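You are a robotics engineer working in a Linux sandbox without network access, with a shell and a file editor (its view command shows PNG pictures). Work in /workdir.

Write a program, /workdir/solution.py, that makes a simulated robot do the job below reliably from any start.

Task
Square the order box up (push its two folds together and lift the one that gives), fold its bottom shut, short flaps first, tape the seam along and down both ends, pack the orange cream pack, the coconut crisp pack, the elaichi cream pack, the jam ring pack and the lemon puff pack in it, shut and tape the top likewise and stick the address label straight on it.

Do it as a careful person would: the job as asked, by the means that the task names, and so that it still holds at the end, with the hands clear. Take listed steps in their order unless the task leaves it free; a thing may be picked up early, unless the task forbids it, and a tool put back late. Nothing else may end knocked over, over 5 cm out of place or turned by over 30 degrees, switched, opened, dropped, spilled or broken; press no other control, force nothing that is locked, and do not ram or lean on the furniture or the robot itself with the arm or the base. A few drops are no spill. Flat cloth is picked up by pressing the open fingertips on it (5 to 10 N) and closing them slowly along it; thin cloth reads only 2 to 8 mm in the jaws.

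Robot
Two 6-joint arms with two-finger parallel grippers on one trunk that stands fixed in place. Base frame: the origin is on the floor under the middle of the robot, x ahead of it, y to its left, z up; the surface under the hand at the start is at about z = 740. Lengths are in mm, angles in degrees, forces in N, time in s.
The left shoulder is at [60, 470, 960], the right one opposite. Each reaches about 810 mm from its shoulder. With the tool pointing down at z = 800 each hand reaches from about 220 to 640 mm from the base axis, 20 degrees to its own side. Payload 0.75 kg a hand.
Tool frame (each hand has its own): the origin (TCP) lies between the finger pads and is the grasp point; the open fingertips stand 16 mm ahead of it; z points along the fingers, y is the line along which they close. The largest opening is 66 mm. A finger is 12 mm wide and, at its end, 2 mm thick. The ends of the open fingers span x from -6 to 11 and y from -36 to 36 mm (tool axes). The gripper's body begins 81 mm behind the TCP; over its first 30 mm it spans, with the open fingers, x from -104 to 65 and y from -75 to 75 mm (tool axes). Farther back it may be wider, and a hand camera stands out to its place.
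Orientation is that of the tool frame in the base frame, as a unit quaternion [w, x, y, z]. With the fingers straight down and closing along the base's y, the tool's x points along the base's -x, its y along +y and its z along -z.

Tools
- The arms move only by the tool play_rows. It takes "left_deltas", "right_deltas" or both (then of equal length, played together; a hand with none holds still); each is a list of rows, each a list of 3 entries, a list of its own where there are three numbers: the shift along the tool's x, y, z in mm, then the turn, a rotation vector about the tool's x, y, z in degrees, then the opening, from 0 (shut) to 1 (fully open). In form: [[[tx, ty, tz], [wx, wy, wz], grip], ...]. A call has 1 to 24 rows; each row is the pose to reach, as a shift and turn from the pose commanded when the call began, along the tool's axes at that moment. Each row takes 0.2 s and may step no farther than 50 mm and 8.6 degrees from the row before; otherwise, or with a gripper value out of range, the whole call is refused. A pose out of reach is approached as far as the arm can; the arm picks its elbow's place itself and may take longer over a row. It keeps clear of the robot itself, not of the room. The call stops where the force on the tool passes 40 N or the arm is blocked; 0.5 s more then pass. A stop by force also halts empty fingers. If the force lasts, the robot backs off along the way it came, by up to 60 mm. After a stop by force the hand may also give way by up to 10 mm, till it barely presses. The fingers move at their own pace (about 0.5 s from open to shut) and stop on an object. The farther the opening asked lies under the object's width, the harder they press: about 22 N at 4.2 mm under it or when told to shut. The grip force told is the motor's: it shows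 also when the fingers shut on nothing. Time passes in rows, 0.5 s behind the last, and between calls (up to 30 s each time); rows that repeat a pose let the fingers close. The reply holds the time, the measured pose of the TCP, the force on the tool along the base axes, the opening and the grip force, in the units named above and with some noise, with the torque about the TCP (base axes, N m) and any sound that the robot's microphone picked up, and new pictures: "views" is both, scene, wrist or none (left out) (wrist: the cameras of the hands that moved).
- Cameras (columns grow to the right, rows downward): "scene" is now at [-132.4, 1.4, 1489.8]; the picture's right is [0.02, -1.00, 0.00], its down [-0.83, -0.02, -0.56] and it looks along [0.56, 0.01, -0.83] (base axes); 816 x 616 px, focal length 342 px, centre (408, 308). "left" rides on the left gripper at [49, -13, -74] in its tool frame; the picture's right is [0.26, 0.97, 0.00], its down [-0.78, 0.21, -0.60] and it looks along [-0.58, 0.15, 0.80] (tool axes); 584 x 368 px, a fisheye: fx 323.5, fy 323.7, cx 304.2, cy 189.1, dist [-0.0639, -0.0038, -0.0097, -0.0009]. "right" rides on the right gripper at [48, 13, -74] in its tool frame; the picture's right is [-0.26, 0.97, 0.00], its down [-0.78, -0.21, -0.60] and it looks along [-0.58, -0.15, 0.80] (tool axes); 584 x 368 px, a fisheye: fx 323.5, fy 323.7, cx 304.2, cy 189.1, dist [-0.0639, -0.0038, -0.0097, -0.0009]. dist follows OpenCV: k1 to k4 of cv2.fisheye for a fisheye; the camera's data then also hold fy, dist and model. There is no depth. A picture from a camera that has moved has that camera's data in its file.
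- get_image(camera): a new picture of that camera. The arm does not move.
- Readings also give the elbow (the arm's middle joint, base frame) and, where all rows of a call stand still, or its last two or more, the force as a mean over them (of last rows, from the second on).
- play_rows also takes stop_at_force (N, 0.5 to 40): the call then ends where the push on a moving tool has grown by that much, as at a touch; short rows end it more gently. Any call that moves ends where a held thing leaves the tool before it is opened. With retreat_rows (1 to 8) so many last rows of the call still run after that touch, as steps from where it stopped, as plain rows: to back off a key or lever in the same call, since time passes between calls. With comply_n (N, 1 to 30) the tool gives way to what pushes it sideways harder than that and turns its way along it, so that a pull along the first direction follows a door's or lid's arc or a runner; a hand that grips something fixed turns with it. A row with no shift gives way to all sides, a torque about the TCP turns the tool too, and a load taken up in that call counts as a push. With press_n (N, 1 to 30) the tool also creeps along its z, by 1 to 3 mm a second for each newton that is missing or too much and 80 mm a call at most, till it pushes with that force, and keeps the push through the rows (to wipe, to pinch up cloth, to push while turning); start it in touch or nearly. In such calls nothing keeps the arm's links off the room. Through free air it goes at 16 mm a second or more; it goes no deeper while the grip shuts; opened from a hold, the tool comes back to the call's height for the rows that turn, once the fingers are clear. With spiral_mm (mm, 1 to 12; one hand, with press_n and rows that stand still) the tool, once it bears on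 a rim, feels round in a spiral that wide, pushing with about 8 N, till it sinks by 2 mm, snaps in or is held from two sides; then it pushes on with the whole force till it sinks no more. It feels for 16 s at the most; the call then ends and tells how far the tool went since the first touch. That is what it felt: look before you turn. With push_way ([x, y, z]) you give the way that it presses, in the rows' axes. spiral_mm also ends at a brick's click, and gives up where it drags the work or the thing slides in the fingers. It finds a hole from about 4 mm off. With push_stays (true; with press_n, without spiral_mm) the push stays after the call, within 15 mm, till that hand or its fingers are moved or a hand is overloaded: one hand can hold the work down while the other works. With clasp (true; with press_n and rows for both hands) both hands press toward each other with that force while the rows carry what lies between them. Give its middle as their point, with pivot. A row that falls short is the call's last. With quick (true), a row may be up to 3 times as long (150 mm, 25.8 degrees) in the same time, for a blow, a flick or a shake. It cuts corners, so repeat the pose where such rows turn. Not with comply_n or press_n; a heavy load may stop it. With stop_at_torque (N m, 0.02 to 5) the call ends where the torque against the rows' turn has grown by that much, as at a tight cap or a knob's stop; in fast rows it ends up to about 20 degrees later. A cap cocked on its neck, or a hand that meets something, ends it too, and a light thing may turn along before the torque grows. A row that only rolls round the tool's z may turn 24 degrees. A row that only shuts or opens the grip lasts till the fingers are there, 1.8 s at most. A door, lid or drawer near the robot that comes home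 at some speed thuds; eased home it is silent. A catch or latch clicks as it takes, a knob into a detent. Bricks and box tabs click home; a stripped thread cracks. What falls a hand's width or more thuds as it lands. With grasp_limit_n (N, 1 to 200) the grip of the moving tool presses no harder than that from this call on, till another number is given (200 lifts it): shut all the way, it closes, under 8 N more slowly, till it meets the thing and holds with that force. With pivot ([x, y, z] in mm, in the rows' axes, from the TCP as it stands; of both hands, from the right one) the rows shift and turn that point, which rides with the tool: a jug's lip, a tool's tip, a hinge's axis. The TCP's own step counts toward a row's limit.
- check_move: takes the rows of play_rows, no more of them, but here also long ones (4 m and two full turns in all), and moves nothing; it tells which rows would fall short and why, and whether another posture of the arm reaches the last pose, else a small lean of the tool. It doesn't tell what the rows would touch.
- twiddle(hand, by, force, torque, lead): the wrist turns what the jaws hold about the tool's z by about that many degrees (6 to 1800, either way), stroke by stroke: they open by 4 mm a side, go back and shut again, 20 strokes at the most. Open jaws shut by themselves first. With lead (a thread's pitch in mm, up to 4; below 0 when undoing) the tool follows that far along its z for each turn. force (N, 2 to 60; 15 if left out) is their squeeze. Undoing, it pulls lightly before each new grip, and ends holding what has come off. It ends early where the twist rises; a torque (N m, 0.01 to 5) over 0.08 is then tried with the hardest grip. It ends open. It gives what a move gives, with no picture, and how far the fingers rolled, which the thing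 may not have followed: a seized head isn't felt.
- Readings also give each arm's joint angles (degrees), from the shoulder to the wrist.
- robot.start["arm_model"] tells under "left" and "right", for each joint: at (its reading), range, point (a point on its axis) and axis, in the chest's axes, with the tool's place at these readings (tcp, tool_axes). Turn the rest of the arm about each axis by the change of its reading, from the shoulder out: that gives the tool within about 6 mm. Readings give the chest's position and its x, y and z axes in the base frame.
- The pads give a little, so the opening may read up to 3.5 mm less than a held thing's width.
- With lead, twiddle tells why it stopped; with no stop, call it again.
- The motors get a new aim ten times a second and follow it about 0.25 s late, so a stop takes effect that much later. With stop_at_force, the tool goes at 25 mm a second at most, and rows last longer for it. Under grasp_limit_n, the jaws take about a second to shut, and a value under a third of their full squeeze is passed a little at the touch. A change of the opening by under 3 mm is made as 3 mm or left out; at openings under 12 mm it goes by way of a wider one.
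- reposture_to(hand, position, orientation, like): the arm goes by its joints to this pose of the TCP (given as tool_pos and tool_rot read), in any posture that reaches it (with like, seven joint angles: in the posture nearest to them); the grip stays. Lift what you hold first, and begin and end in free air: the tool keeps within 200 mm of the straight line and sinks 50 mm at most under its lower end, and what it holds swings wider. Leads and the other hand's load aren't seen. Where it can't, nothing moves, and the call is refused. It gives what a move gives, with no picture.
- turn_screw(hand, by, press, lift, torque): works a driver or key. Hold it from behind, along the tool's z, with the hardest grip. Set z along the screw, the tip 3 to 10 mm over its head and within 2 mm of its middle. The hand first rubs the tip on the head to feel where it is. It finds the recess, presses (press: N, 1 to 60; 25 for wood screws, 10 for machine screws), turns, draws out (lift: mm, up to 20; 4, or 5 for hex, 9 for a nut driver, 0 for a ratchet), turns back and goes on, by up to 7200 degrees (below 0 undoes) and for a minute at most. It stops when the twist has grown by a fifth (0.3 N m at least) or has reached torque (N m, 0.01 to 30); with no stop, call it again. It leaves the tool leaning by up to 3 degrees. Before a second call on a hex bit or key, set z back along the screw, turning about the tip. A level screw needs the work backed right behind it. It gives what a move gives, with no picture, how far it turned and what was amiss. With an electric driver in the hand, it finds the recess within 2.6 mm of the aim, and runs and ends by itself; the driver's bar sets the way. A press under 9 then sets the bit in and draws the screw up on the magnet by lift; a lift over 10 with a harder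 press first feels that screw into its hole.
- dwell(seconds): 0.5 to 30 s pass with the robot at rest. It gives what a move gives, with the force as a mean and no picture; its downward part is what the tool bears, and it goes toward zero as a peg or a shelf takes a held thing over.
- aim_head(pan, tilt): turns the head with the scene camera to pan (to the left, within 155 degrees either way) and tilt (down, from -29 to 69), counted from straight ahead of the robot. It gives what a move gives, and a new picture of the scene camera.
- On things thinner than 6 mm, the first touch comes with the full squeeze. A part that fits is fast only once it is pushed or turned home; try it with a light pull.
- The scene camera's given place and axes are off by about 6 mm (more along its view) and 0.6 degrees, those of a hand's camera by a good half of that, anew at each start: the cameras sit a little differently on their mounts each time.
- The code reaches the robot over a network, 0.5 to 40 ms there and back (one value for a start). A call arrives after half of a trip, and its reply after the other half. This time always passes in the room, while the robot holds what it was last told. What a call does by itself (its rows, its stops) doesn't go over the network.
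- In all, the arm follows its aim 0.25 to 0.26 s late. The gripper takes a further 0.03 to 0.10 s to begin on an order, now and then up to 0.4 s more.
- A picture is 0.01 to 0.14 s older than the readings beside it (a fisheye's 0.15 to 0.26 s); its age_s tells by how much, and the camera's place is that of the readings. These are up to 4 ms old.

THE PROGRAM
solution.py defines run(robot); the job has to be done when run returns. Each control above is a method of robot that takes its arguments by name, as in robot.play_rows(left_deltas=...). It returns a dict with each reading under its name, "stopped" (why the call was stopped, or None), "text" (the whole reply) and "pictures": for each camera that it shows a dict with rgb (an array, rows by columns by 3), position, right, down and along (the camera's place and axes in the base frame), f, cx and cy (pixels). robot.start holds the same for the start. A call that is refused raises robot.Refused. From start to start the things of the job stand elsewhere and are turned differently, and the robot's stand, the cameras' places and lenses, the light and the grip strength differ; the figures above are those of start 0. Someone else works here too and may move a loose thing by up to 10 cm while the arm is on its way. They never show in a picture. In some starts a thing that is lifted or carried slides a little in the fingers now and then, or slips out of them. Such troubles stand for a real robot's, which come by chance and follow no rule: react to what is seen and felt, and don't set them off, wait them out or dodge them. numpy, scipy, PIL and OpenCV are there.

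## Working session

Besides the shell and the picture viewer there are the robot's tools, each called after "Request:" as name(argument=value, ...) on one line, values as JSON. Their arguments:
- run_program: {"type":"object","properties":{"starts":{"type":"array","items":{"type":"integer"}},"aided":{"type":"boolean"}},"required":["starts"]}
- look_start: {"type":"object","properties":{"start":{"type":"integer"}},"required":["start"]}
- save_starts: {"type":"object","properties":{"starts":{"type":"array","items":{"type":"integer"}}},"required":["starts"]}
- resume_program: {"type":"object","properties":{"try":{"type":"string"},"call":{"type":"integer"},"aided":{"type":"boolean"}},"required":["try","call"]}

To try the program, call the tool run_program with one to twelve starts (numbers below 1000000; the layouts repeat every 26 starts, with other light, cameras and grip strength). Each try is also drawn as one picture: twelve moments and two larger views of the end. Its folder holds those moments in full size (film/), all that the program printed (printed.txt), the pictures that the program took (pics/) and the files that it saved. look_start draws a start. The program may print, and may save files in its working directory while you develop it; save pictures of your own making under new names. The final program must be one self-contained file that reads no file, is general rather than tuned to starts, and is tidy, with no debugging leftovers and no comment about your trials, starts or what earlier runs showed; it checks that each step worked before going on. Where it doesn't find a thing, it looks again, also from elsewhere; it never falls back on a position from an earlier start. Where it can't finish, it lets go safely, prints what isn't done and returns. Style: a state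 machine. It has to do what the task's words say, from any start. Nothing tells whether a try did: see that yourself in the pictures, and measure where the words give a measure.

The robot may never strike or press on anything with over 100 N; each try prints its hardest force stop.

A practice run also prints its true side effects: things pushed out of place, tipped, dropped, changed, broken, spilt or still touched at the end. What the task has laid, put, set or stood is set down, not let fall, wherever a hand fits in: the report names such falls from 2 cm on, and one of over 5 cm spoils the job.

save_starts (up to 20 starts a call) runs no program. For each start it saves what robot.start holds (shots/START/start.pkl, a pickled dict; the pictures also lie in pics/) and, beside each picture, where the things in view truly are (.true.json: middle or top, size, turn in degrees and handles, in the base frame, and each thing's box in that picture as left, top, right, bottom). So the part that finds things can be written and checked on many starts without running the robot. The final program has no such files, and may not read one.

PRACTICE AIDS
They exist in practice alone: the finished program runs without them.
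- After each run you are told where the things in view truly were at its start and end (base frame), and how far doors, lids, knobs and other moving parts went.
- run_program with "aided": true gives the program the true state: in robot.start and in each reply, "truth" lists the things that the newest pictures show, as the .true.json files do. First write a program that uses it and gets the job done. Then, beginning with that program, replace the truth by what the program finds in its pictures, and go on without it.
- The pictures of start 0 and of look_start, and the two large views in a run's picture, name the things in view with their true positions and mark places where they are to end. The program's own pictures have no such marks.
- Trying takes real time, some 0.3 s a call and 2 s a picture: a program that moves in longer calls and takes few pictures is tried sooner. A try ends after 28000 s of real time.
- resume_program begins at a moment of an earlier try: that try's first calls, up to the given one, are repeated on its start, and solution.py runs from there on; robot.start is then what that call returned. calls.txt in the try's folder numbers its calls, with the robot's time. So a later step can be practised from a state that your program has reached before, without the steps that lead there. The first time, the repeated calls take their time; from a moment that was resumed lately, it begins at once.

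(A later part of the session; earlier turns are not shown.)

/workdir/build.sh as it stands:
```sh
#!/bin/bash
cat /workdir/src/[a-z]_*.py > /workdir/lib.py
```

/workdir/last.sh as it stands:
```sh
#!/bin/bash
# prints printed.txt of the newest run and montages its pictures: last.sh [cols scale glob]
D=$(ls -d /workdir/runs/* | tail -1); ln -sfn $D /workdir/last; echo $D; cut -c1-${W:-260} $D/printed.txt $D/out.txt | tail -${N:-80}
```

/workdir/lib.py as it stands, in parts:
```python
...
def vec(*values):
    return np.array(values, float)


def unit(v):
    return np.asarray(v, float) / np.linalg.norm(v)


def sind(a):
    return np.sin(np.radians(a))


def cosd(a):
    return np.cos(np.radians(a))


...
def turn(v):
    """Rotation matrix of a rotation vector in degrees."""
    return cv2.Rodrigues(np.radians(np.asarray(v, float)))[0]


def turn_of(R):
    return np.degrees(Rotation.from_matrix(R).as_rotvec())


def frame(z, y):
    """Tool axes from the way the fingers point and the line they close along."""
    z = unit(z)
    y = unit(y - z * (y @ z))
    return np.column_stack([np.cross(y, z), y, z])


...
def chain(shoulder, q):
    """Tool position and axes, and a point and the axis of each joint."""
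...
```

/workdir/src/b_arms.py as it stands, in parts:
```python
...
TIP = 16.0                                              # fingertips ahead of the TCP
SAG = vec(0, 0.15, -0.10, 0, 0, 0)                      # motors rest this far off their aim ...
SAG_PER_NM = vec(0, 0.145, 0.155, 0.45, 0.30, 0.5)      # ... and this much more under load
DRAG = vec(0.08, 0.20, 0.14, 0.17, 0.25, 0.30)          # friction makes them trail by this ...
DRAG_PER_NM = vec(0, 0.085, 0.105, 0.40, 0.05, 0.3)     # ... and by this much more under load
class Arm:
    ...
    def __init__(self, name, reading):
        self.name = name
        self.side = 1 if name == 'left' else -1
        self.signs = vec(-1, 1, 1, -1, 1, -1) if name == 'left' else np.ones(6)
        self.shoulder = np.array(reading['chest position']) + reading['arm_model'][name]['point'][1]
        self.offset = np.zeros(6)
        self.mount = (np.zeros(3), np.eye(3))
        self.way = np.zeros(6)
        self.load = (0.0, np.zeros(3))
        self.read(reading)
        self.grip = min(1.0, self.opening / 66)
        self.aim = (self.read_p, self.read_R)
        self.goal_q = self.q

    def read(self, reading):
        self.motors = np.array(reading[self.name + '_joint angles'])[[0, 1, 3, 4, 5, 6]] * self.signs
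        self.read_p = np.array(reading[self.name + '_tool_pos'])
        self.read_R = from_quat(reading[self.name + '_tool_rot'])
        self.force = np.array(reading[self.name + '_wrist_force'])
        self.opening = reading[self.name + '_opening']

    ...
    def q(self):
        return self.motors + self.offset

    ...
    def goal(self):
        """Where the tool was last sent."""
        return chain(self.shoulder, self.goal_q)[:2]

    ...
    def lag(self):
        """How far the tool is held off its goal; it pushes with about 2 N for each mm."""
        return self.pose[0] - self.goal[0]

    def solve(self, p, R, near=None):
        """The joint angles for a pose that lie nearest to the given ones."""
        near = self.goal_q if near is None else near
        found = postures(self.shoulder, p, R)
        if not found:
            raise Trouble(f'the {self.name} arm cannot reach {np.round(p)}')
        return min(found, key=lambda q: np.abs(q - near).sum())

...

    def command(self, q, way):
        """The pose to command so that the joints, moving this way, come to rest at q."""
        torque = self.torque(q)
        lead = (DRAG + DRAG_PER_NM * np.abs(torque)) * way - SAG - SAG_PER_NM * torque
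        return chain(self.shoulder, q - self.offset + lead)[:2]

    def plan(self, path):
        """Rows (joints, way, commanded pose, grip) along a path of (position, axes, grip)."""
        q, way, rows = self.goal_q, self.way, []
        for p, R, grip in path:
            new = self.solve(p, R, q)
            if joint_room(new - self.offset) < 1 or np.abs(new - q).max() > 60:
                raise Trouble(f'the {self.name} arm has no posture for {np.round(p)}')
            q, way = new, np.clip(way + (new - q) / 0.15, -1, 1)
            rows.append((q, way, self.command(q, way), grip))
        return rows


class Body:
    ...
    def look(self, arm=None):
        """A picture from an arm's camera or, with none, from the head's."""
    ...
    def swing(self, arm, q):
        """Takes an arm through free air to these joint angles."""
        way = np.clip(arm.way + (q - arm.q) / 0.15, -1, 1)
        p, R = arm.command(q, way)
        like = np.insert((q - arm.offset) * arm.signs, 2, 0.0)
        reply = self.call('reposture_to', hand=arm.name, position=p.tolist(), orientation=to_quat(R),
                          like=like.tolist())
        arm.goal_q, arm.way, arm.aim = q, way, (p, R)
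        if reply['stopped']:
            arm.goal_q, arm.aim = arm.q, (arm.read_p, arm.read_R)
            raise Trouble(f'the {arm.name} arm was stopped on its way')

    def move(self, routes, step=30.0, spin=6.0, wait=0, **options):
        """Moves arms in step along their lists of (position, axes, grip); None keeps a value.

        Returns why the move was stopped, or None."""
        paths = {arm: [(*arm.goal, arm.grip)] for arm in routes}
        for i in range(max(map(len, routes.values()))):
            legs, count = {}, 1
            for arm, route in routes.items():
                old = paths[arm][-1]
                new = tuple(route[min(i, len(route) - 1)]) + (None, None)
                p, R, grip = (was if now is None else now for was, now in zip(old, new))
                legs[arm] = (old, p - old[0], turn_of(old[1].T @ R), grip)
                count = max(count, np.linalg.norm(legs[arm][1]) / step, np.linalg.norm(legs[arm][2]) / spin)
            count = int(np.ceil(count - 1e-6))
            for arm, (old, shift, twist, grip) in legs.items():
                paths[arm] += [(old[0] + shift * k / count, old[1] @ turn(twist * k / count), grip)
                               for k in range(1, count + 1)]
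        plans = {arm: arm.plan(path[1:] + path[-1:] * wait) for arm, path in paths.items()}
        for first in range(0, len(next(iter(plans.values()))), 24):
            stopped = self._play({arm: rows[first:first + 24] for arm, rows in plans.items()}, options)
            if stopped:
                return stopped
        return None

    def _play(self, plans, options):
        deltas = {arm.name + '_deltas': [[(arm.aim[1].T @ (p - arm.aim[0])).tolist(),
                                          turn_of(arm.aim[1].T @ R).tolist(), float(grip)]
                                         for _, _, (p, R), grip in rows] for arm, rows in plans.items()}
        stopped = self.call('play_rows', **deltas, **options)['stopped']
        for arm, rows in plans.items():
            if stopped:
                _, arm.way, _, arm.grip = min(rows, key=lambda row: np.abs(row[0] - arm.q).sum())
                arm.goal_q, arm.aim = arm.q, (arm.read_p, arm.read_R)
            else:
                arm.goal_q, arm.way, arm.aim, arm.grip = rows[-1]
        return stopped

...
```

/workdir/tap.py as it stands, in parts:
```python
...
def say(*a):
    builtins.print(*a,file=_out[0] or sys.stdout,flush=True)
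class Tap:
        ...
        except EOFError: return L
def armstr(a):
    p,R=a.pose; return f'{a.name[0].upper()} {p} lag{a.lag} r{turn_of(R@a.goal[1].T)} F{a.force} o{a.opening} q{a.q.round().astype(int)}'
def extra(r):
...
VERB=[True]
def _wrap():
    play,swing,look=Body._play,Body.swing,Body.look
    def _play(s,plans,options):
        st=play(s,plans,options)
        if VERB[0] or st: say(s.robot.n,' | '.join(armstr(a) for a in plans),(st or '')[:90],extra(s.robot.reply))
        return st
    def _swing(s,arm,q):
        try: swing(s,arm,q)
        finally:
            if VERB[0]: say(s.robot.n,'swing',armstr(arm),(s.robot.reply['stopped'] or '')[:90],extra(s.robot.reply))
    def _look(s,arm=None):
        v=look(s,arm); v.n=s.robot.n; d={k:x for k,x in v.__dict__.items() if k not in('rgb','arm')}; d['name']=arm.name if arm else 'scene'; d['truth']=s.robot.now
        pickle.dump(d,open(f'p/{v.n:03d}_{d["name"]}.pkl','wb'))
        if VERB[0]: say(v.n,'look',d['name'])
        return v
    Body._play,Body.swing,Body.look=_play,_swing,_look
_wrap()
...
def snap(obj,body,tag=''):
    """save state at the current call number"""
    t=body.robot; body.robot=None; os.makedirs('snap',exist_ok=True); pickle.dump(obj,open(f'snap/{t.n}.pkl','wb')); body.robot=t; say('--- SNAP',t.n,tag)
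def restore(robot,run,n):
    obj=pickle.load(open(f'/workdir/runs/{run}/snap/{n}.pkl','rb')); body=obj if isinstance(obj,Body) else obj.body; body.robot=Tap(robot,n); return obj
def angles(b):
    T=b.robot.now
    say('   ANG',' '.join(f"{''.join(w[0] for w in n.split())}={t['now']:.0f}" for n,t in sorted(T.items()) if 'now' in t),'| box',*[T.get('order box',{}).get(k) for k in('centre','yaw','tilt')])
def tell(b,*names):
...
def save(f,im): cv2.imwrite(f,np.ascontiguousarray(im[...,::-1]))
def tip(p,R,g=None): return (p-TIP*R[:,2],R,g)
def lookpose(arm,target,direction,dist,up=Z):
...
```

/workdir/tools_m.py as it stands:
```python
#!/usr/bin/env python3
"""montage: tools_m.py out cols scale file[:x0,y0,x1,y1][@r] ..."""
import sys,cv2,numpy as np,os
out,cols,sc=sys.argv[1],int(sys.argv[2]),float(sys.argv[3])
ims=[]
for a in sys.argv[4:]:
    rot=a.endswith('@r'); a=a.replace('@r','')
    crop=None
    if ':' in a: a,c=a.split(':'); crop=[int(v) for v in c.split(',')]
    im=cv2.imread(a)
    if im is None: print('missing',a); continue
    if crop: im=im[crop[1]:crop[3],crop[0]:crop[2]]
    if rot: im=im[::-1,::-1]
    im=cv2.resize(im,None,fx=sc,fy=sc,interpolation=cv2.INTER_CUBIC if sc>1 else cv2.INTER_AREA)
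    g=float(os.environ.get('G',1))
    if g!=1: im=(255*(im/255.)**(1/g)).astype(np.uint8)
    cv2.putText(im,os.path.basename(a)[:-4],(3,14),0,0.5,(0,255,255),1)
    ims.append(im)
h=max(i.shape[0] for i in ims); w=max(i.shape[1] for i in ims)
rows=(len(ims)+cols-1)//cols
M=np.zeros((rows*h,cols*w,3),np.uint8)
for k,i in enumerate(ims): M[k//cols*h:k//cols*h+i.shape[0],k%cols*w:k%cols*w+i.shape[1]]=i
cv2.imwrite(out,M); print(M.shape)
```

```bash
cd /workdir; python3 - <<'E'
s=open('src/b_arms.py').read()
s=s.replace("DRAG = vec(","GIVE_PER_NM = vec(0.8, 0.21, 0.25, 0.9, 0.45, 4.5)       # what they give to a push on the tool\nDRAG = vec(")
s=s.replace('''    def command(self, q, way):
        """The pose to command so that the joints, moving this way, come to rest at q."""
''','''    def give(self, q):
        """How the joints yield (degrees) to a newton along each axis at the point of contact."""
        p, R, points, axes = chain(self.shoulder, q)
        return GIVE_PER_NM[:, None] * np.cross(axes, p + R @ self.contact - points) / 1000

    @property
    def felt(self):
        """The force with which the tool pushes, from how far the joints are held off their aim."""
        give, off = self.give(self.q), self.q - self.goal_q
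        trust = 1 / vec(0.1, 0.2, 0.2, 0.3, 0.25, 0.5)
        return self.push - np.linalg.lstsq(give * trust[:, None], off * trust, rcond=None)[0]

    def command(self, q, way, push):
        """The pose to command so that the joints, moving this way, rest at q and push with this force."""
''')
s=s.replace("- SAG - SAG_PER_NM * torque\n","- SAG - SAG_PER_NM * torque + self.give(q) @ push\n")
s=s.replace("        self.load = (0.0, np.zeros(3))\n","        self.load = (0.0, np.zeros(3))\n        self.push = np.zeros(3)\n        self.contact = TIP * Z\n")
s=s.replace('"""How far the tool is held off its goal; it pushes with about 2 N for each mm."""','"""How far the tool is held off its goal."""')
s=s.replace('''        """Rows (joints, way, commanded pose, grip) along a path of (position, axes, grip)."""''','''        """Rows (joints, way, commanded pose, grip, push) along a path of (position, axes, grip, push)."""''')
s=s.replace("for p, R, grip in path:","for p, R, grip, push in path:").replace("rows.append((q, way, self.command(q, way), grip))","rows.append((q, way, self.command(q, way, push), grip, push))")
s=s.replace("p, R = arm.command(q, way)","p, R = arm.command(q, way, np.zeros(3))").replace("arm.goal_q, arm.way, arm.aim = q, way, (p, R)","arm.goal_q, arm.way, arm.aim, arm.push = q, way, (p, R), np.zeros(3)")
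s=s.replace("lists of (position, axes, grip); None","lists of (position, axes, grip, push); None").replace("[(*arm.goal, arm.grip)]","[(*arm.goal, arm.grip, arm.push)]").replace("+ (None, None)\n","+ (None,) * 3\n")
s=s.replace("""                p, R, grip = (was if now is None else now for was, now in zip(old, new))
                legs[arm] = (old, p - old[0], turn_of(old[1].T @ R), grip)
                count = max(count, np.linalg.norm(legs[arm][1]) / step, np.linalg.norm(legs[arm][2]) / spin)
""","""                p, R, grip, push = (was if now is None else now for was, now in zip(old, new))
                shift, twist, more = p - old[0], turn_of(old[1].T @ R), push - old[3]
                legs[arm] = (old, shift, twist, grip, more)
                count = max(count, np.linalg.norm(shift) / step + np.linalg.norm(more) / 3,
                            np.linalg.norm(twist) / spin + np.linalg.norm(more) / 10)
""")
s=s.replace("for arm, (old, shift, twist, grip) in legs.items():","for arm, (old, shift, twist, grip, more) in legs.items():").replace("old[1] @ turn(twist * k / count), grip)\n                               for k in range(1, count + 1)]","old[1] @ turn(twist * k / count), grip,\n                                old[3] + more * k / count) for k in range(1, count + 1)]")
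s=s.replace("for _, _, (p, R), grip in rows]","for _, _, (p, R), grip, _ in rows]").replace("_, arm.way, _, arm.grip = min(","_, arm.way, _, arm.grip, _ = min(").replace("                arm.goal_q, arm.aim = arm.q, (arm.read_p, arm.read_R)\n            else:\n                arm.goal_q, arm.way, arm.aim, arm.grip = rows[-1]","                arm.goal_q, arm.aim, arm.push = arm.q, (arm.read_p, arm.read_R), np.zeros(3)\n            else:\n                arm.goal_q, arm.way, arm.aim, arm.grip, arm.push = rows[-1]")
open('src/b_arms.py','w').write(s)
s=open('tap.py').read()
s=s.replace("def tip(p,R,g=None): return (p-TIP*R[:,2],R,g)","def tip(p,R,g=None,f=None): return (p-TIP*R[:,2],R,g,f)")
s=s.replace("""f'{a.name[0].upper()} {p} lag{a.lag} r{turn_of(R@a.goal[1].T)} F{a.force} o{a.opening} q{a.q.round().astype(int)}'""","""f'{a.name[0].upper()}{I(p)} lag{I(a.lag)} push{I(a.felt)} F{I(a.force)} o{a.opening:.0f}'+(f' q{I(a.q)}' if SHOWQ[0] else '')""")
s=s.replace("def armstr","SHOWQ=[False]\ndef I(v): return '('+' '.join(str(int(round(x))) for x in v)+')'\ndef armstr")
s=s.replace("body.robot=Tap(robot,n); return obj","body.robot=Tap(robot,n)\n    for a in body.arms:\n        a.__dict__.setdefault('push',np.zeros(3)); a.__dict__.setdefault('contact',TIP*Z)\n    return obj")
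open('tap.py','w').write(s)
E
./build.sh
cat > solution.py <<'E'
import sys; sys.path.insert(0,'/workdir')
from tap import *
def run(robot):
    b=restore(robot,'015_start1',57); L,R=b.arms; O=np.zeros(3)
    def box():
        t=b.robot.truth['order box']; c=vec(*t['centre']); c[2]=740; return c,t['yaw']+90
    c,yaw=box()
    def on(c,yaw,h,f):
        ex,ey,_=turn(Z*yaw).T
        return tip(c+ey*70+Z*(12+h),frame(-Z*cosd(10)-ey*sind(10),-ex),.8,-Z*f),tip(c-ey*230+Z*(14+h),frame(-Z*cosd(10)+ey*sind(10),ex),.8,-Z*f)
    for a,w in zip(b.arms,on(c,yaw,100,0)): b.swing(a,a.solve(*w[:2]))
    def both(*W,**k): b.move({L:[w[0] for w in W],R:[w[1] for w in W]},**k); angles(b)
    both(on(c,yaw,10,0),on(c,yaw,0,0),on(c,yaw,0,5),step=15)
    c2=vec(405,90,740); both(on(c2,0,0,5),step=6); both(on(c2,0,0,0),on(c2,0,40,0))
    c,yaw=box(); ex,ey,_=turn(Z*yaw).T
    RL=lambda a: frame(-Z*cosd(a)-ey*sind(a),-ex); RR=lambda a: frame(-Z*cosd(a)+ey*sind(a),ex)
    Af=c+ey*136; Cf=c-ey*316
    def at(th,f,s=0,a=20,out=0,up=0):
        p=Af-ey*s; d=-ey*(260+180*cosd(th))+Z*176*(sind(th)-sind(2)); u=unit(d)
        return tip(p+ey*out+Z*(4+up),RL(a),.8,u*f),tip(p+d-ey*(12+out)+Z*(4+up),RR(20+min(th,60)/4),.8,-u*f)
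    both(at(2,0,out=14,up=40),at(2,0,out=14),at(2,0),step=15); snap(b,b)
    both(at(2,5)); both(at(5,8))
    for f in(12,16,20,25,30):
        both(at(5,f),wait=2)
        if b.robot.now['left wall']['now']>5: break
    b.look()
E
```

```text
(no output)
```

Request:
resume_program(try="015_start1", call=57, aided=true)

```text
start 1: the program ran to its end; ended at 89 s after 15 calls; force stops 0; side effects: order box right is still touched; order box left is still touched; picture: runs/020_start1/film.png
truly, at the start (base frame, mm): order box middle [421.0, 104.0, 742.0], turned -84.0 degrees; orange cream pack middle [313.0, 355.0, 766.0], turned -84.0 degrees; order box inside top [374.0, 99.0, 833.0], turned -84.0 degrees; coconut crisp pack middle [376.0, 367.0, 766.0], turned -87.0 degrees; elaichi cream pack middle [440.0, 367.0, 766.0], turned -83.0 degrees; jam ring pack middle [503.0, 379.0, 766.0], turned -86.0 degrees; lemon puff pack middle [568.0, 379.0, 766.0], turned -84.0 degrees; address label middle [637.0, -190.0, 815.0], turned -90.0 degrees; order box back bottom flap middle [340.0, -85.0, 752.0], turned to 0.0 degrees (shut 90.0, open 0.0); order box back wall middle [438.0, -75.0, 752.0], turned to 178.0 degrees (shut 90.0, open 0.0); order box front bottom flap middle [322.0, 94.0, 742.0], turned to 0.0 degrees (shut 90.0, open 0.0); order box left bottom flap middle [322.0, 135.0, 749.0], turned to 0.0 degrees (shut 90.0, open 0.0); order box left wall middle [417.0, 144.0, 749.0], turned to 2.0 degrees (shut 90.0, open 0.0); order tray middle [440.0, 370.0, 746.0], turned -85.0 degrees; order box back top flap middle [537.0, -65.0, 752.0], turned to 0.0 degrees (shut 90.0, open 0.0); order box front top flap middle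 [519.0, 114.0, 742.0], turned to 0.0 degrees (shut 90.0, open 0.0)
truly, at the end (base frame, mm): order box middle [386.0, 145.0, 747.0], turned -89.0 degrees; orange cream pack middle [313.0, 356.0, 766.0], turned -84.0 degrees; order box inside top [339.0, 148.0, 839.0], turned -89.0 degrees; coconut crisp pack middle [376.0, 367.0, 766.0], turned -87.0 degrees; elaichi cream pack middle [440.0, 367.0, 766.0], turned -83.0 degrees; jam ring pack middle [503.0, 379.0, 766.0], turned -86.0 degrees; lemon puff pack middle [568.0, 379.0, 766.0], turned -84.0 degrees; address label middle [637.0, -190.0, 815.0], turned -90.0 degrees; order box left wall middle [386.0, 185.0, 752.0], turned to 2.0 degrees (shut 90.0, open 0.0); order box left top flap middle [480.0, 187.0, 752.0], turned to -0.1 degrees (shut 90.0, open 0.0); order box left bottom flap middle [291.0, 184.0, 752.0], turned to -0.1 degrees (shut 90.0, open 0.0); order box right wall middle [390.0, -75.0, 759.0], turned to 2.0 degrees (shut 90.0, open 0.0); order box front top flap middle [485.0, 147.0, 747.0], turned to 0.1 degrees (shut 90.0, open 0.0); order box front bottom flap middle [287.0, 143.0, 747.0], turned to 0.3 degrees (shut 90.0, open 0.0); order box right top flap middle [485.0, -73.0, 759.0], turned to -0.0 degrees (shut 90.0, open 0.0); order box right bottom flap middle [295.0, -76.0, 759.0], turned to 0.1 degrees (shut 90.0, open 0.0)
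truly, parts that move: order box back bottom flap turns from 90 (shut) to 0 (open) degrees: 0 at the start, 0 to 0 on the way, 0 at the end; order box back wall turns from 90 (shut) to 0 (open) degrees: 178 at the start, 178 to 178 on the way, 178 at the end; order box front bottom flap turns from 90 (shut) to 0 (open) degrees: 0 at the start, 0 to 0.3 on the way, 0.3 at the end; order box left bottom flap turns from 90 (shut) to 0 (open) degrees: 0 at the start, -0.2 to 0 on the way, -0.1 at the end; order box left wall turns from 90 (shut) to 0 (open) degrees: 2 at the start, 2 to 2 on the way, 2 at the end; order box back top flap turns from 90 (shut) to 0 (open) degrees: 0 at the start, 0 to 0 on the way, 0 at the end; order box front top flap turns from 90 (shut) to 0 (open) degrees: 0 at the start, 0 to 0.1 on the way, 0.1 at the end; order box left top flap turns from 90 (shut) to 0 (open) degrees: 0 at the start, -0.1 to 0 on the way, -0.1 at the end
```

```bash
cd /workdir; ./last.sh
```

```text
/workdir/runs/020_start1
58 swing L(414 176 868) lag(0 0 1) push(-1 1 0) F(-1 1 1) o66  
59 swing R(445 -126 870) lag(-1 1 0) push(0 -1 0) F(-3 -2 1) o66  
60 L(411 176 767) lag(-2 0 -1) push(1 0 -4) F(0 -1 8) o53 | R(445 -128 769) lag(-1 0 0) push(0 0 -5) F(-3 -2 14) o53  
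   ANG bbf=0 btf=0 bw=178 lbf=0 ltf=0 lw=2 rbf=-0 rw=2 | box [421.0, 104.0, 743.0] -84.0 0
61 L(407 169 765) lag(2 6 -2) push(-1 -2 -3) F(-1 2 3) o53 | R(407 -144 771) lag(2 -1 1) push(-1 0 -5) F(4 3 3) o53  
   ANG bbf=0 bw=178 fbf=0 lbf=0 ltf=0 lw=2 rbf=-0 rw=2 | box [414.0, 96.0, 742.0] -88.0 0
62 L(405 163 808) lag(0 0 1) push(1 0 -1) F(0 0 -2) o53 | R(405 -143 810) lag(0 0 0) push(0 0 0) F(0 -1 -2) o53  
   ANG bbf=0 bw=178 fbf=0 lbf=0 ltf=0 lw=2 rbf=-0 rw=2 | box [415.0, 95.0, 742.0] -88.0 0
63 L(410 238 758) lag(0 2 -1) push(0 -1 0) F(-2 4 1) o53 | R(427 -229 759) lag(1 -2 0) push(1 1 -1) F(-4 -2 2) o53  
   ANG bw=178 lbf=0 ltf=0 lw=2 rbf=-0 rw=2 | box [414.0, 95.0, 742.0] -88.0 0
--- SNAP 63 
64 L(411 236 760) lag(1 0 1) push(-1 -4 2) F(-3 6 5) o53 | R(427 -228 759) lag(1 -2 0) push(-1 5 2) F(-2 -5 0) o53  
   ANG bw=178 lbf=0 ltf=0 lw=2 rbf=-0 rw=2 | box [415.0, 95.0, 742.0] -88.0 0
65 L(411 236 759) lag(1 0 0) push(-2 -7 2) F(-2 10 6) o53 | R(428 -227 768) lag(2 -1 0) push(-3 7 2) F(4 -8 -3) o53  
   ANG bw=178 lbf=0 ltf=0 lw=2 rbf=-0 rw=2 | box [415.0, 95.0, 745.0] -88.0 1
66 L(412 235 760) lag(2 -1 1) push(-2 -10 3) F(-3 12 6) o53 | R(428 -227 769) lag(2 -1 1) push(-1 12 -1) F(4 -11 -3) o53  
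   ANG bw=178 lbf=0 ltf=0 lw=2 rbf=-0 rw=2 | box [415.0, 95.0, 745.0] -88.0 2
67 L(412 232 761) lag(2 -4 2) push(-2 -13 2) F(-2 15 8) o53 | R(428 -226 769) lag(2 0 1) push(-1 16 -1) F(4 -15 -2) o53  
   ANG bw=178 lbf=0 ltf=0 lw=2 rbf=-0 rw=2 | box [415.0, 96.0, 745.0] -88.0 2
68 L(412 230 761) lag(2 -6 2) push(-3 -15 3) F(-1 18 8) o53 | R(428 -226 770) lag(1 0 1) push(-2 20 -1) F(3 -18 -2) o53  
   ANG bw=178 lbf=0 ltf=0 lw=2 rbf=-0 rw=2 | box [415.0, 96.0, 745.0] -88.0 2
69 L(396 197 768) lag(-15 -39 8) push(1 -5 2) F(-1 6 10) o53 | R(407 -193 772) lag(-19 32 3) push(2 11 1) F(3 -7 -4) o53  
   ANG bw=178 fbf=0 ftf=0 lbf=-0 ltf=-0 lw=2 rbf=0 rw=2 | box [395.0, 130.0, 746.0] -89.0 2
70 L(390 185 770) lag(-20 -51 11) push(1 -4 3) F(0 5 6) o53 | R(397 -180 773) lag(-29 46 5) push(4 11 -1) F(2 -6 -4) o53  
   ANG bw=178 fbf=0 ftf=0 lbf=-0 ltf=-0 lw=2 rbf=0 rw=2 | box [387.0, 144.0, 747.0] -89.0 2
72 look scene
```

```bash
cd /workdir; sed -i "s/={t\['now'\]:.0f}/={t['now']:.3g}/" tap.py; cat > solution.py <<'E'
import sys; sys.path.insert(0,'/workdir')
from tap import *
def run(robot):
    b=restore(robot,'020_start1',63); L,R=b.arms; O=np.zeros(3); VERB[0]=False
    def box():
        t=b.robot.truth['order box']; c=vec(*t['centre']); c[2]=740; return c,t['yaw']+90
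    def both(*W,**k): b.move({L:[w[0] for w in W],R:[w[1] for w in W]},**k)
    def show(): say(b.robot.n,armstr(L),armstr(R),b.robot.now['left wall']['now'],b.robot.now['order box']['centre'],b.robot.now['order box']['tilt'])
    for aL,aR,zR in((20,0,4),(11,11,4),(0,0,3),(20,20,13),(20,20,14.5)):
        say('VARIANT',aL,aR,zR)
        c,yaw=box(); ex,ey,_=turn(Z*yaw).T
        RL=frame(-Z*cosd(aL)-ey*sind(aL),-ex); RR=frame(-Z*cosd(aR)+ey*sind(aR),ex)
        def at(f,out=0,up=0): return tip(c+ey*(137+out)+Z*3,RL,.8,-ey*f),tip(c-ey*(317+out)+Z*(zR+up),RR,.8,ey*f)
        both(at(0,12),step=10); both(at(0),at(6),step=5); show()
        for f,up in((12,0),(18,0),(18,5),(18,10)):
            both(at(f,0,up),wait=4); show()
            if b.robot.now['left wall']['now']>4: b.look(); return
        both(at(6,0,0),at(0,0,0),at(0,12),step=5)
    b.look(L);b.look(R)
E
```

```text
(no output)
```

Request:
resume_program(try="020_start1", call=63, aided=true)

```text
start 1: the program ran to its end; ended at 113 s after 22 calls; force stops 0; side effects: order box is still touched; order box back is still touched; order box left is still touched; picture: runs/021_start1/film.png
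truly, at the start (base frame, mm): order box middle [421.0, 104.0, 742.0], turned -84.0 degrees; orange cream pack middle [313.0, 355.0, 766.0], turned -84.0 degrees; order box inside top [374.0, 99.0, 833.0], turned -84.0 degrees; coconut crisp pack middle [376.0, 367.0, 766.0], turned -87.0 degrees; elaichi cream pack middle [440.0, 367.0, 766.0], turned -83.0 degrees; jam ring pack middle [503.0, 379.0, 766.0], turned -86.0 degrees; lemon puff pack middle [568.0, 379.0, 766.0], turned -84.0 degrees; address label middle [637.0, -190.0, 815.0], turned -90.0 degrees; order box back bottom flap middle [340.0, -85.0, 752.0], turned to 0.0 degrees (shut 90.0, open 0.0); order box back wall middle [438.0, -75.0, 752.0], turned to 178.0 degrees (shut 90.0, open 0.0); order box front bottom flap middle [322.0, 94.0, 742.0], turned to 0.0 degrees (shut 90.0, open 0.0); order box left bottom flap middle [322.0, 135.0, 749.0], turned to 0.0 degrees (shut 90.0, open 0.0); order box left wall middle [417.0, 144.0, 749.0], turned to 2.0 degrees (shut 90.0, open 0.0); order tray middle [440.0, 370.0, 746.0], turned -85.0 degrees; order box back top flap middle [537.0, -65.0, 752.0], turned to 0.0 degrees (shut 90.0, open 0.0); order box front top flap middle [519.0, 114.0, 742.0], turned to 0.0 degrees (shut 90.0, open 0.0)
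truly, at the end (base frame, mm): order box middle [419.0, 100.0, 742.0], turned -87.0 degrees; orange cream pack middle [313.0, 355.0, 766.0], turned -84.0 degrees; order box inside top [372.0, 98.0, 834.0], turned -87.0 degrees; coconut crisp pack middle [376.0, 367.0, 766.0], turned -87.0 degrees; elaichi cream pack middle [440.0, 367.0, 766.0], turned -83.0 degrees; jam ring pack middle [503.0, 379.0, 766.0], turned -86.0 degrees; lemon puff pack middle [568.0, 379.0, 766.0], turned -84.0 degrees; address label middle [637.0, -190.0, 815.0], turned -90.0 degrees; order box left wall middle [417.0, 141.0, 754.0], turned to 5.4 degrees (shut 90.0, open 0.0); red tape gun middle [421.0, -334.0, 769.0], turned -9.0 degrees; order box left bottom flap middle [322.0, 137.0, 754.0], turned to 0.0 degrees (shut 90.0, open 0.0); order tray middle [440.0, 370.0, 746.0], turned -85.0 degrees; order box left top flap middle [512.0, 145.0, 754.0], turned to 0.0 degrees (shut 90.0, open 0.0); order box right bottom flap middle [334.0, -124.0, 750.0], turned to -0.0 degrees (shut 90.0, open 0.0); order box back wall middle [427.0, -79.0, 763.0], turned to 174.6 degrees (shut 90.0, open 0.0); order box front bottom flap middle [320.0, 96.0, 742.0], turned to 0.1 degrees (shut 90.0, open 0.0)
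truly, parts that move: order box back bottom flap turns from 90 (shut) to 0 (open) degrees: 0 at the start, 0 to 0 on the way, 0 at the end; order box back wall turns from 90 (shut) to 0 (open) degrees: 178 at the start, 174.6 to 178 on the way, 174.6 at the end; order box front bottom flap turns from 90 (shut) to 0 (open) degrees: 0 at the start, 0 to 0.1 on the way, 0.1 at the end; order box left bottom flap turns from 90 (shut) to 0 (open) degrees: 0 at the start, 0 to 0 on the way, 0 at the end; order box left wall turns from 90 (shut) to 0 (open) degrees: 2 at the start, 2 to 5.4 on the way, 5.4 at the end; order box back top flap turns from 90 (shut) to 0 (open) degrees: 0 at the start, 0 to 0 on the way, 0 at the end; order box front top flap turns from 90 (shut) to 0 (open) degrees: 0 at the start, 0 to 0 on the way, 0 at the end; order box left top flap turns from 90 (shut) to 0 (open) degrees: 0 at the start, 0 to 0 on the way, 0 at the end
```

```bash
cd /workdir; ./last.sh
```

```text
/workdir/runs/021_start1
VARIANT 20 0 4
65 L(410 239 758) lag(1 2 0) push(-1 -6 1) F(-2 8 3) o53 R(426 -224 760) lag(0 -2 0) push(0 7 -1) F(-2 -9 1) o53 2.0 [414.0, 96.0, 742.0] 0
66 L(411 239 758) lag(2 1 0) push(-2 -11 2) F(-2 14 4) o53 R(426 -224 760) lag(1 -2 0) push(-1 13 1) F(-1 -15 1) o53 2.0 [414.0, 96.0, 742.0] 0
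67 L(412 235 760) lag(3 -3 2) push(-2 -16 1) F(-2 18 8) o53 R(426 -223 760) lag(1 -1 0) push(-1 18 1) F(0 -20 0) o53 2.0 [414.0, 97.0, 742.0] 0
68 L(412 234 760) lag(3 -3 2) push(-2 -15 0) F(-4 18 8) o53 R(427 -222 765) lag(2 0 0) push(-3 17 2) F(3 -17 -3) o53 2.0 [415.0, 97.0, 743.0] 1
69 L(412 234 761) lag(3 -4 3) push(-3 -15 0) F(-3 17 8) o53 R(428 -222 770) lag(3 0 0) push(-4 16 3) F(2 -17 -3) o53 2.0 [416.0, 97.0, 745.0] 1
VARIANT 11 11 4
72 L(410 240 758) lag(0 1 0) push(0 -6 1) F(-2 8 1) o53 R(426 -222 759) lag(0 -1 0) push(0 6 0) F(-3 -8 1) o53 2.0 [416.0, 99.0, 742.0] 0
73 L(411 240 758) lag(1 1 -1) push(0 -12 1) F(-1 14 1) o53 R(426 -222 760) lag(0 -1 0) push(0 12 1) F(-3 -14 -1) o53 2.0 [416.0, 99.0, 742.0] 0
74 L(411 240 758) lag(1 1 0) push(-1 -17 3) F(-2 20 0) o53 R(426 -222 760) lag(0 -1 0) push(-1 18 0) F(-1 -21 0) o53 2.0 [417.0, 99.0, 742.0] 0
75 L(411 240 758) lag(1 1 0) push(-1 -17 3) F(-1 20 1) o53 R(426 -222 763) lag(0 -1 -1) push(-1 18 3) F(0 -20 -4) o53 2.0 [417.0, 99.0, 743.0] 1
76 L(411 240 758) lag(1 1 -1) push(-1 -17 3) F(-1 20 0) o53 R(426 -221 768) lag(0 0 -2) push(-2 18 2) F(1 -20 -3) o53 2.0 [417.0, 99.0, 745.0] 1
VARIANT 0 0 3
79 L(411 239 759) lag(0 2 0) push(1 -7 -2) F(-2 8 0) o53 R(435 -219 758) lag(1 -3 -1) push(0 7 1) F(-2 -9 1) o53 2.0 [418.0, 101.0, 742.0] 0
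80 L(411 239 759) lag(1 2 0) push(1 -13 -1) F(-3 16 0) o53 R(436 -219 758) lag(1 -3 -1) push(-1 13 0) F(0 -15 0) o53 2.0 [418.0, 101.0, 742.0] 0
81 L(412 239 759) lag(1 2 0) push(1 -19 0) F(-3 22 0) o53 R(436 -219 759) lag(1 -2 0) push(-2 18 1) F(-2 -23 1) o53 2.1 [419.0, 101.0, 742.0] 0
82 L(412 239 759) lag(1 2 0) push(1 -19 0) F(-3 22 1) o53 R(436 -219 764) lag(2 -2 0) push(-2 18 1) F(2 -21 -2) o53 3.6 [419.0, 100.0, 742.0] 0
83 L(412 239 759) lag(1 2 0) push(1 -19 0) F(-3 22 1) o53 R(436 -219 769) lag(2 -2 0) push(-3 18 1) F(0 -21 -2) o53 5.3 [419.0, 100.0, 742.0] 0
```

```bash
cd /workdir; python3 - <<'E'
s=open('tap.py').read()
s=s.replace("        return st\n","        auto(s); return st\n").replace("        return v\n","        auto(s); return v\n").replace("        try: swing(s,arm,q)\n","        try: swing(s,arm,q); auto(s)\n")
s=s.replace("def _wrap():","""def auto(body):
    t=body.robot; body.robot=None; os.makedirs('snap',exist_ok=True); f=f'snap/{t.n}.pkl'; pickle.dump(body,open(f,'wb')); body.robot=t
def _wrap():""")
open('tap.py','w').write(s)
E
cat > solution.py <<'E'
import sys; sys.path.insert(0,'/workdir')
from tap import *
def run(robot):
    b=restore(robot,'020_start1',63); L,R=b.arms; O=np.zeros(3); VERB[0]=False
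    def box():
        t=b.robot.truth['order box']; c=vec(*t['centre']); c[2]=740; return c,t['yaw']+90
    def both(*W,**k): b.move({L:[w[0] for w in W],R:[w[1] for w in W]},**k)
    def show(): say(b.robot.n,armstr(L),armstr(R),b.robot.now['left wall']['now'],b.robot.now['order box']['centre'],b.robot.now['order box']['tilt'])
    c,yaw=box(); ex,ey,_=turn(Z*yaw).T
    RL=lambda a: frame(-Z*cosd(a)-ey*sind(a),-ex); RR=lambda a: frame(-Z*cosd(a)+ey*sind(a),ex)
    def at(th,f,s=0,aL=0,aR=0,out=0):
        p=c+ey*(130-s); d=-ey*(260+180*cosd(th))+Z*176*(sind(th)-sind(2)); u=unit(d); k=8+4*sind(th)+out
        return tip(p+ey*k+Z*3,RL(aL),.8,u*f),tip(p+d-ey*k+Z*3,RR(aR),.8,-u*f)
    def sweep(a0,a1,**k):
        n=int(max(abs(a1[0]-a0[0])/3,abs(a1[2]-a0[2])/10))+2; both(*[at(*v) for v in np.linspace(a0,a1,n)[1:]],**k); show()
    both(at(2,0,out=10),step=10); both(at(2,0),at(2,5),step=5); show()
    for f in(6,9,12,15,18,22):
        both(at(2,f),at(5,f),wait=2); show()
        if b.robot.now['left wall']['now']>4: break
        both(at(2,f))
    K=[(5,f,0,0,0),(10,f,0,0,0),(20,8,0,0,5),(40,5,0,10,15),(60,4,0,20,25),(70,4,140,20,30),(90,4,140,43,35)]
    for k0,k1 in zip(K,K[1:]): sweep(k0,k1)
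    b.look()
    k=K[-1]
    for k1 in((60,0,140,43,35),(90,4,140,43,35),(103,5,140,43,35),(60,0,140,43,35)):
        sweep(k,k1); k=k1
    b.look()
E
```

```text
(no output)
```

Request:
resume_program(try="020_start1", call=63, aided=true)

```text
start 1: the program crashed; ended at 79 s after 0 calls; force stops 0; side effects: order box right is still touched; order box left is still touched; picture: runs/022_start1/film.png
truly, at the start (base frame, mm): order box middle [421.0, 104.0, 742.0], turned -84.0 degrees; orange cream pack middle [313.0, 355.0, 766.0], turned -84.0 degrees; order box inside top [374.0, 99.0, 833.0], turned -84.0 degrees; coconut crisp pack middle [376.0, 367.0, 766.0], turned -87.0 degrees; elaichi cream pack middle [440.0, 367.0, 766.0], turned -83.0 degrees; jam ring pack middle [503.0, 379.0, 766.0], turned -86.0 degrees; lemon puff pack middle [568.0, 379.0, 766.0], turned -84.0 degrees; address label middle [637.0, -190.0, 815.0], turned -90.0 degrees; order box back bottom flap middle [340.0, -85.0, 752.0], turned to 0.0 degrees (shut 90.0, open 0.0); order box back wall middle [438.0, -75.0, 752.0], turned to 178.0 degrees (shut 90.0, open 0.0); order box front bottom flap middle [322.0, 94.0, 742.0], turned to 0.0 degrees (shut 90.0, open 0.0); order box left bottom flap middle [322.0, 135.0, 749.0], turned to 0.0 degrees (shut 90.0, open 0.0); order box left wall middle [417.0, 144.0, 749.0], turned to 2.0 degrees (shut 90.0, open 0.0); order tray middle [440.0, 370.0, 746.0], turned -85.0 degrees; order box back top flap middle [537.0, -65.0, 752.0], turned to 0.0 degrees (shut 90.0, open 0.0); order box front top flap middle [519.0, 114.0, 742.0], turned to 0.0 degrees (shut 90.0, open 0.0)
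truly, at the end (base frame, mm): orange cream pack middle [313.0, 355.0, 766.0], turned -84.0 degrees; order box inside top [367.0, 94.0, 833.0], turned -88.0 degrees; coconut crisp pack middle [376.0, 367.0, 766.0], turned -87.0 degrees; elaichi cream pack middle [440.0, 367.0, 766.0], turned -83.0 degrees; jam ring pack middle [503.0, 379.0, 766.0], turned -86.0 degrees; lemon puff pack middle [568.0, 379.0, 766.0], turned -84.0 degrees; address label middle [637.0, -190.0, 815.0], turned -90.0 degrees; order box left wall middle [413.0, 135.0, 749.0], turned to 2.0 degrees (shut 90.0, open 0.0); red tape gun middle [421.0, -334.0, 769.0], turned -9.0 degrees; order tray middle [440.0, 370.0, 746.0], turned -85.0 degrees; order box left bottom flap middle [318.0, 132.0, 749.0], turned to 0.0 degrees (shut 90.0, open 0.0); order box right top flap middle [515.0, -122.0, 745.0], turned to 0.0 degrees (shut 90.0, open 0.0); order box left top flap middle [508.0, 138.0, 749.0], turned to 0.0 degrees (shut 90.0, open 0.0); order box right bottom flap middle [326.0, -128.0, 745.0], turned to -0.0 degrees (shut 90.0, open 0.0); order box back wall middle [419.0, -85.0, 752.0], turned to 178.0 degrees (shut 90.0, open 0.0); order box back top flap middle [518.0, -82.0, 752.0], turned to 0.0 degrees (shut 90.0, open 0.0)
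truly, parts that move: order box back bottom flap turns from 90 (shut) to 0 (open) degrees: 0 at the start, 0 to 0 on the way, 0 at the end; order box back wall turns from 90 (shut) to 0 (open) degrees: 178 at the start, 178 to 178 on the way, 178 at the end; order box front bottom flap turns from 90 (shut) to 0 (open) degrees: 0 at the start, 0 to 0 on the way, 0 at the end; order box left bottom flap turns from 90 (shut) to 0 (open) degrees: 0 at the start, 0 to 0 on the way, 0 at the end; order box left wall turns from 90 (shut) to 0 (open) degrees: 2 at the start, 2 to 2 on the way, 2 at the end; order box back top flap turns from 90 (shut) to 0 (open) degrees: 0 at the start, 0 to 0 on the way, 0 at the end; order box front top flap turns from 90 (shut) to 0 (open) degrees: 0 at the start, 0 to 0 on the way, 0 at the end; order box left top flap turns from 90 (shut) to 0 (open) degrees: 0 at the start, 0 to 0 on the way, 0 at the end
Traceback (most recent call last):
  File "solution.py", line 9, in run
    c,yaw=box(); ex,ey,_=turn(Z*yaw).T
          ~~~^^
  File "solution.py", line 6, in box
    t=b.robot.truth['order box']; c=vec(*t['centre']); c[2]=740; return c,t['yaw']+90
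      ~~~~~~~~~~~~~^^^^^^^^^^^^^
KeyError: 'order box'
```

```bash
cd /workdir; ./last.sh; ./tools_m.py tmp/m.png 2 1.2 $(ls last/p/*_scene.png | tail -2 | sed 's/$/:130,130,714,498/')
```

```text
/workdir/runs/022_start1
Traceback (most recent call last):
  File "solution.py", line 9, in run
    c,yaw=box(); ex,ey,_=turn(Z*yaw).T
          ~~~^^
  File "solution.py", line 6, in box
    t=b.robot.truth['order box']; c=vec(*t['centre']); c[2]=740; return c,t['yaw']+90
      ~~~~~~~~~~~~~^^^^^^^^^^^^^
KeyError: 'order box'ls: cannot access 'last/p/*_scene.png': No such file or directory
Traceback (most recent call last):
  File "/workdir/./tools_m.py", line 19, in <module>
    h=max(i.shape[0] for i in ims); w=max(i.shape[1] for i in ims)
ValueError: max() iterable argument is empty
```

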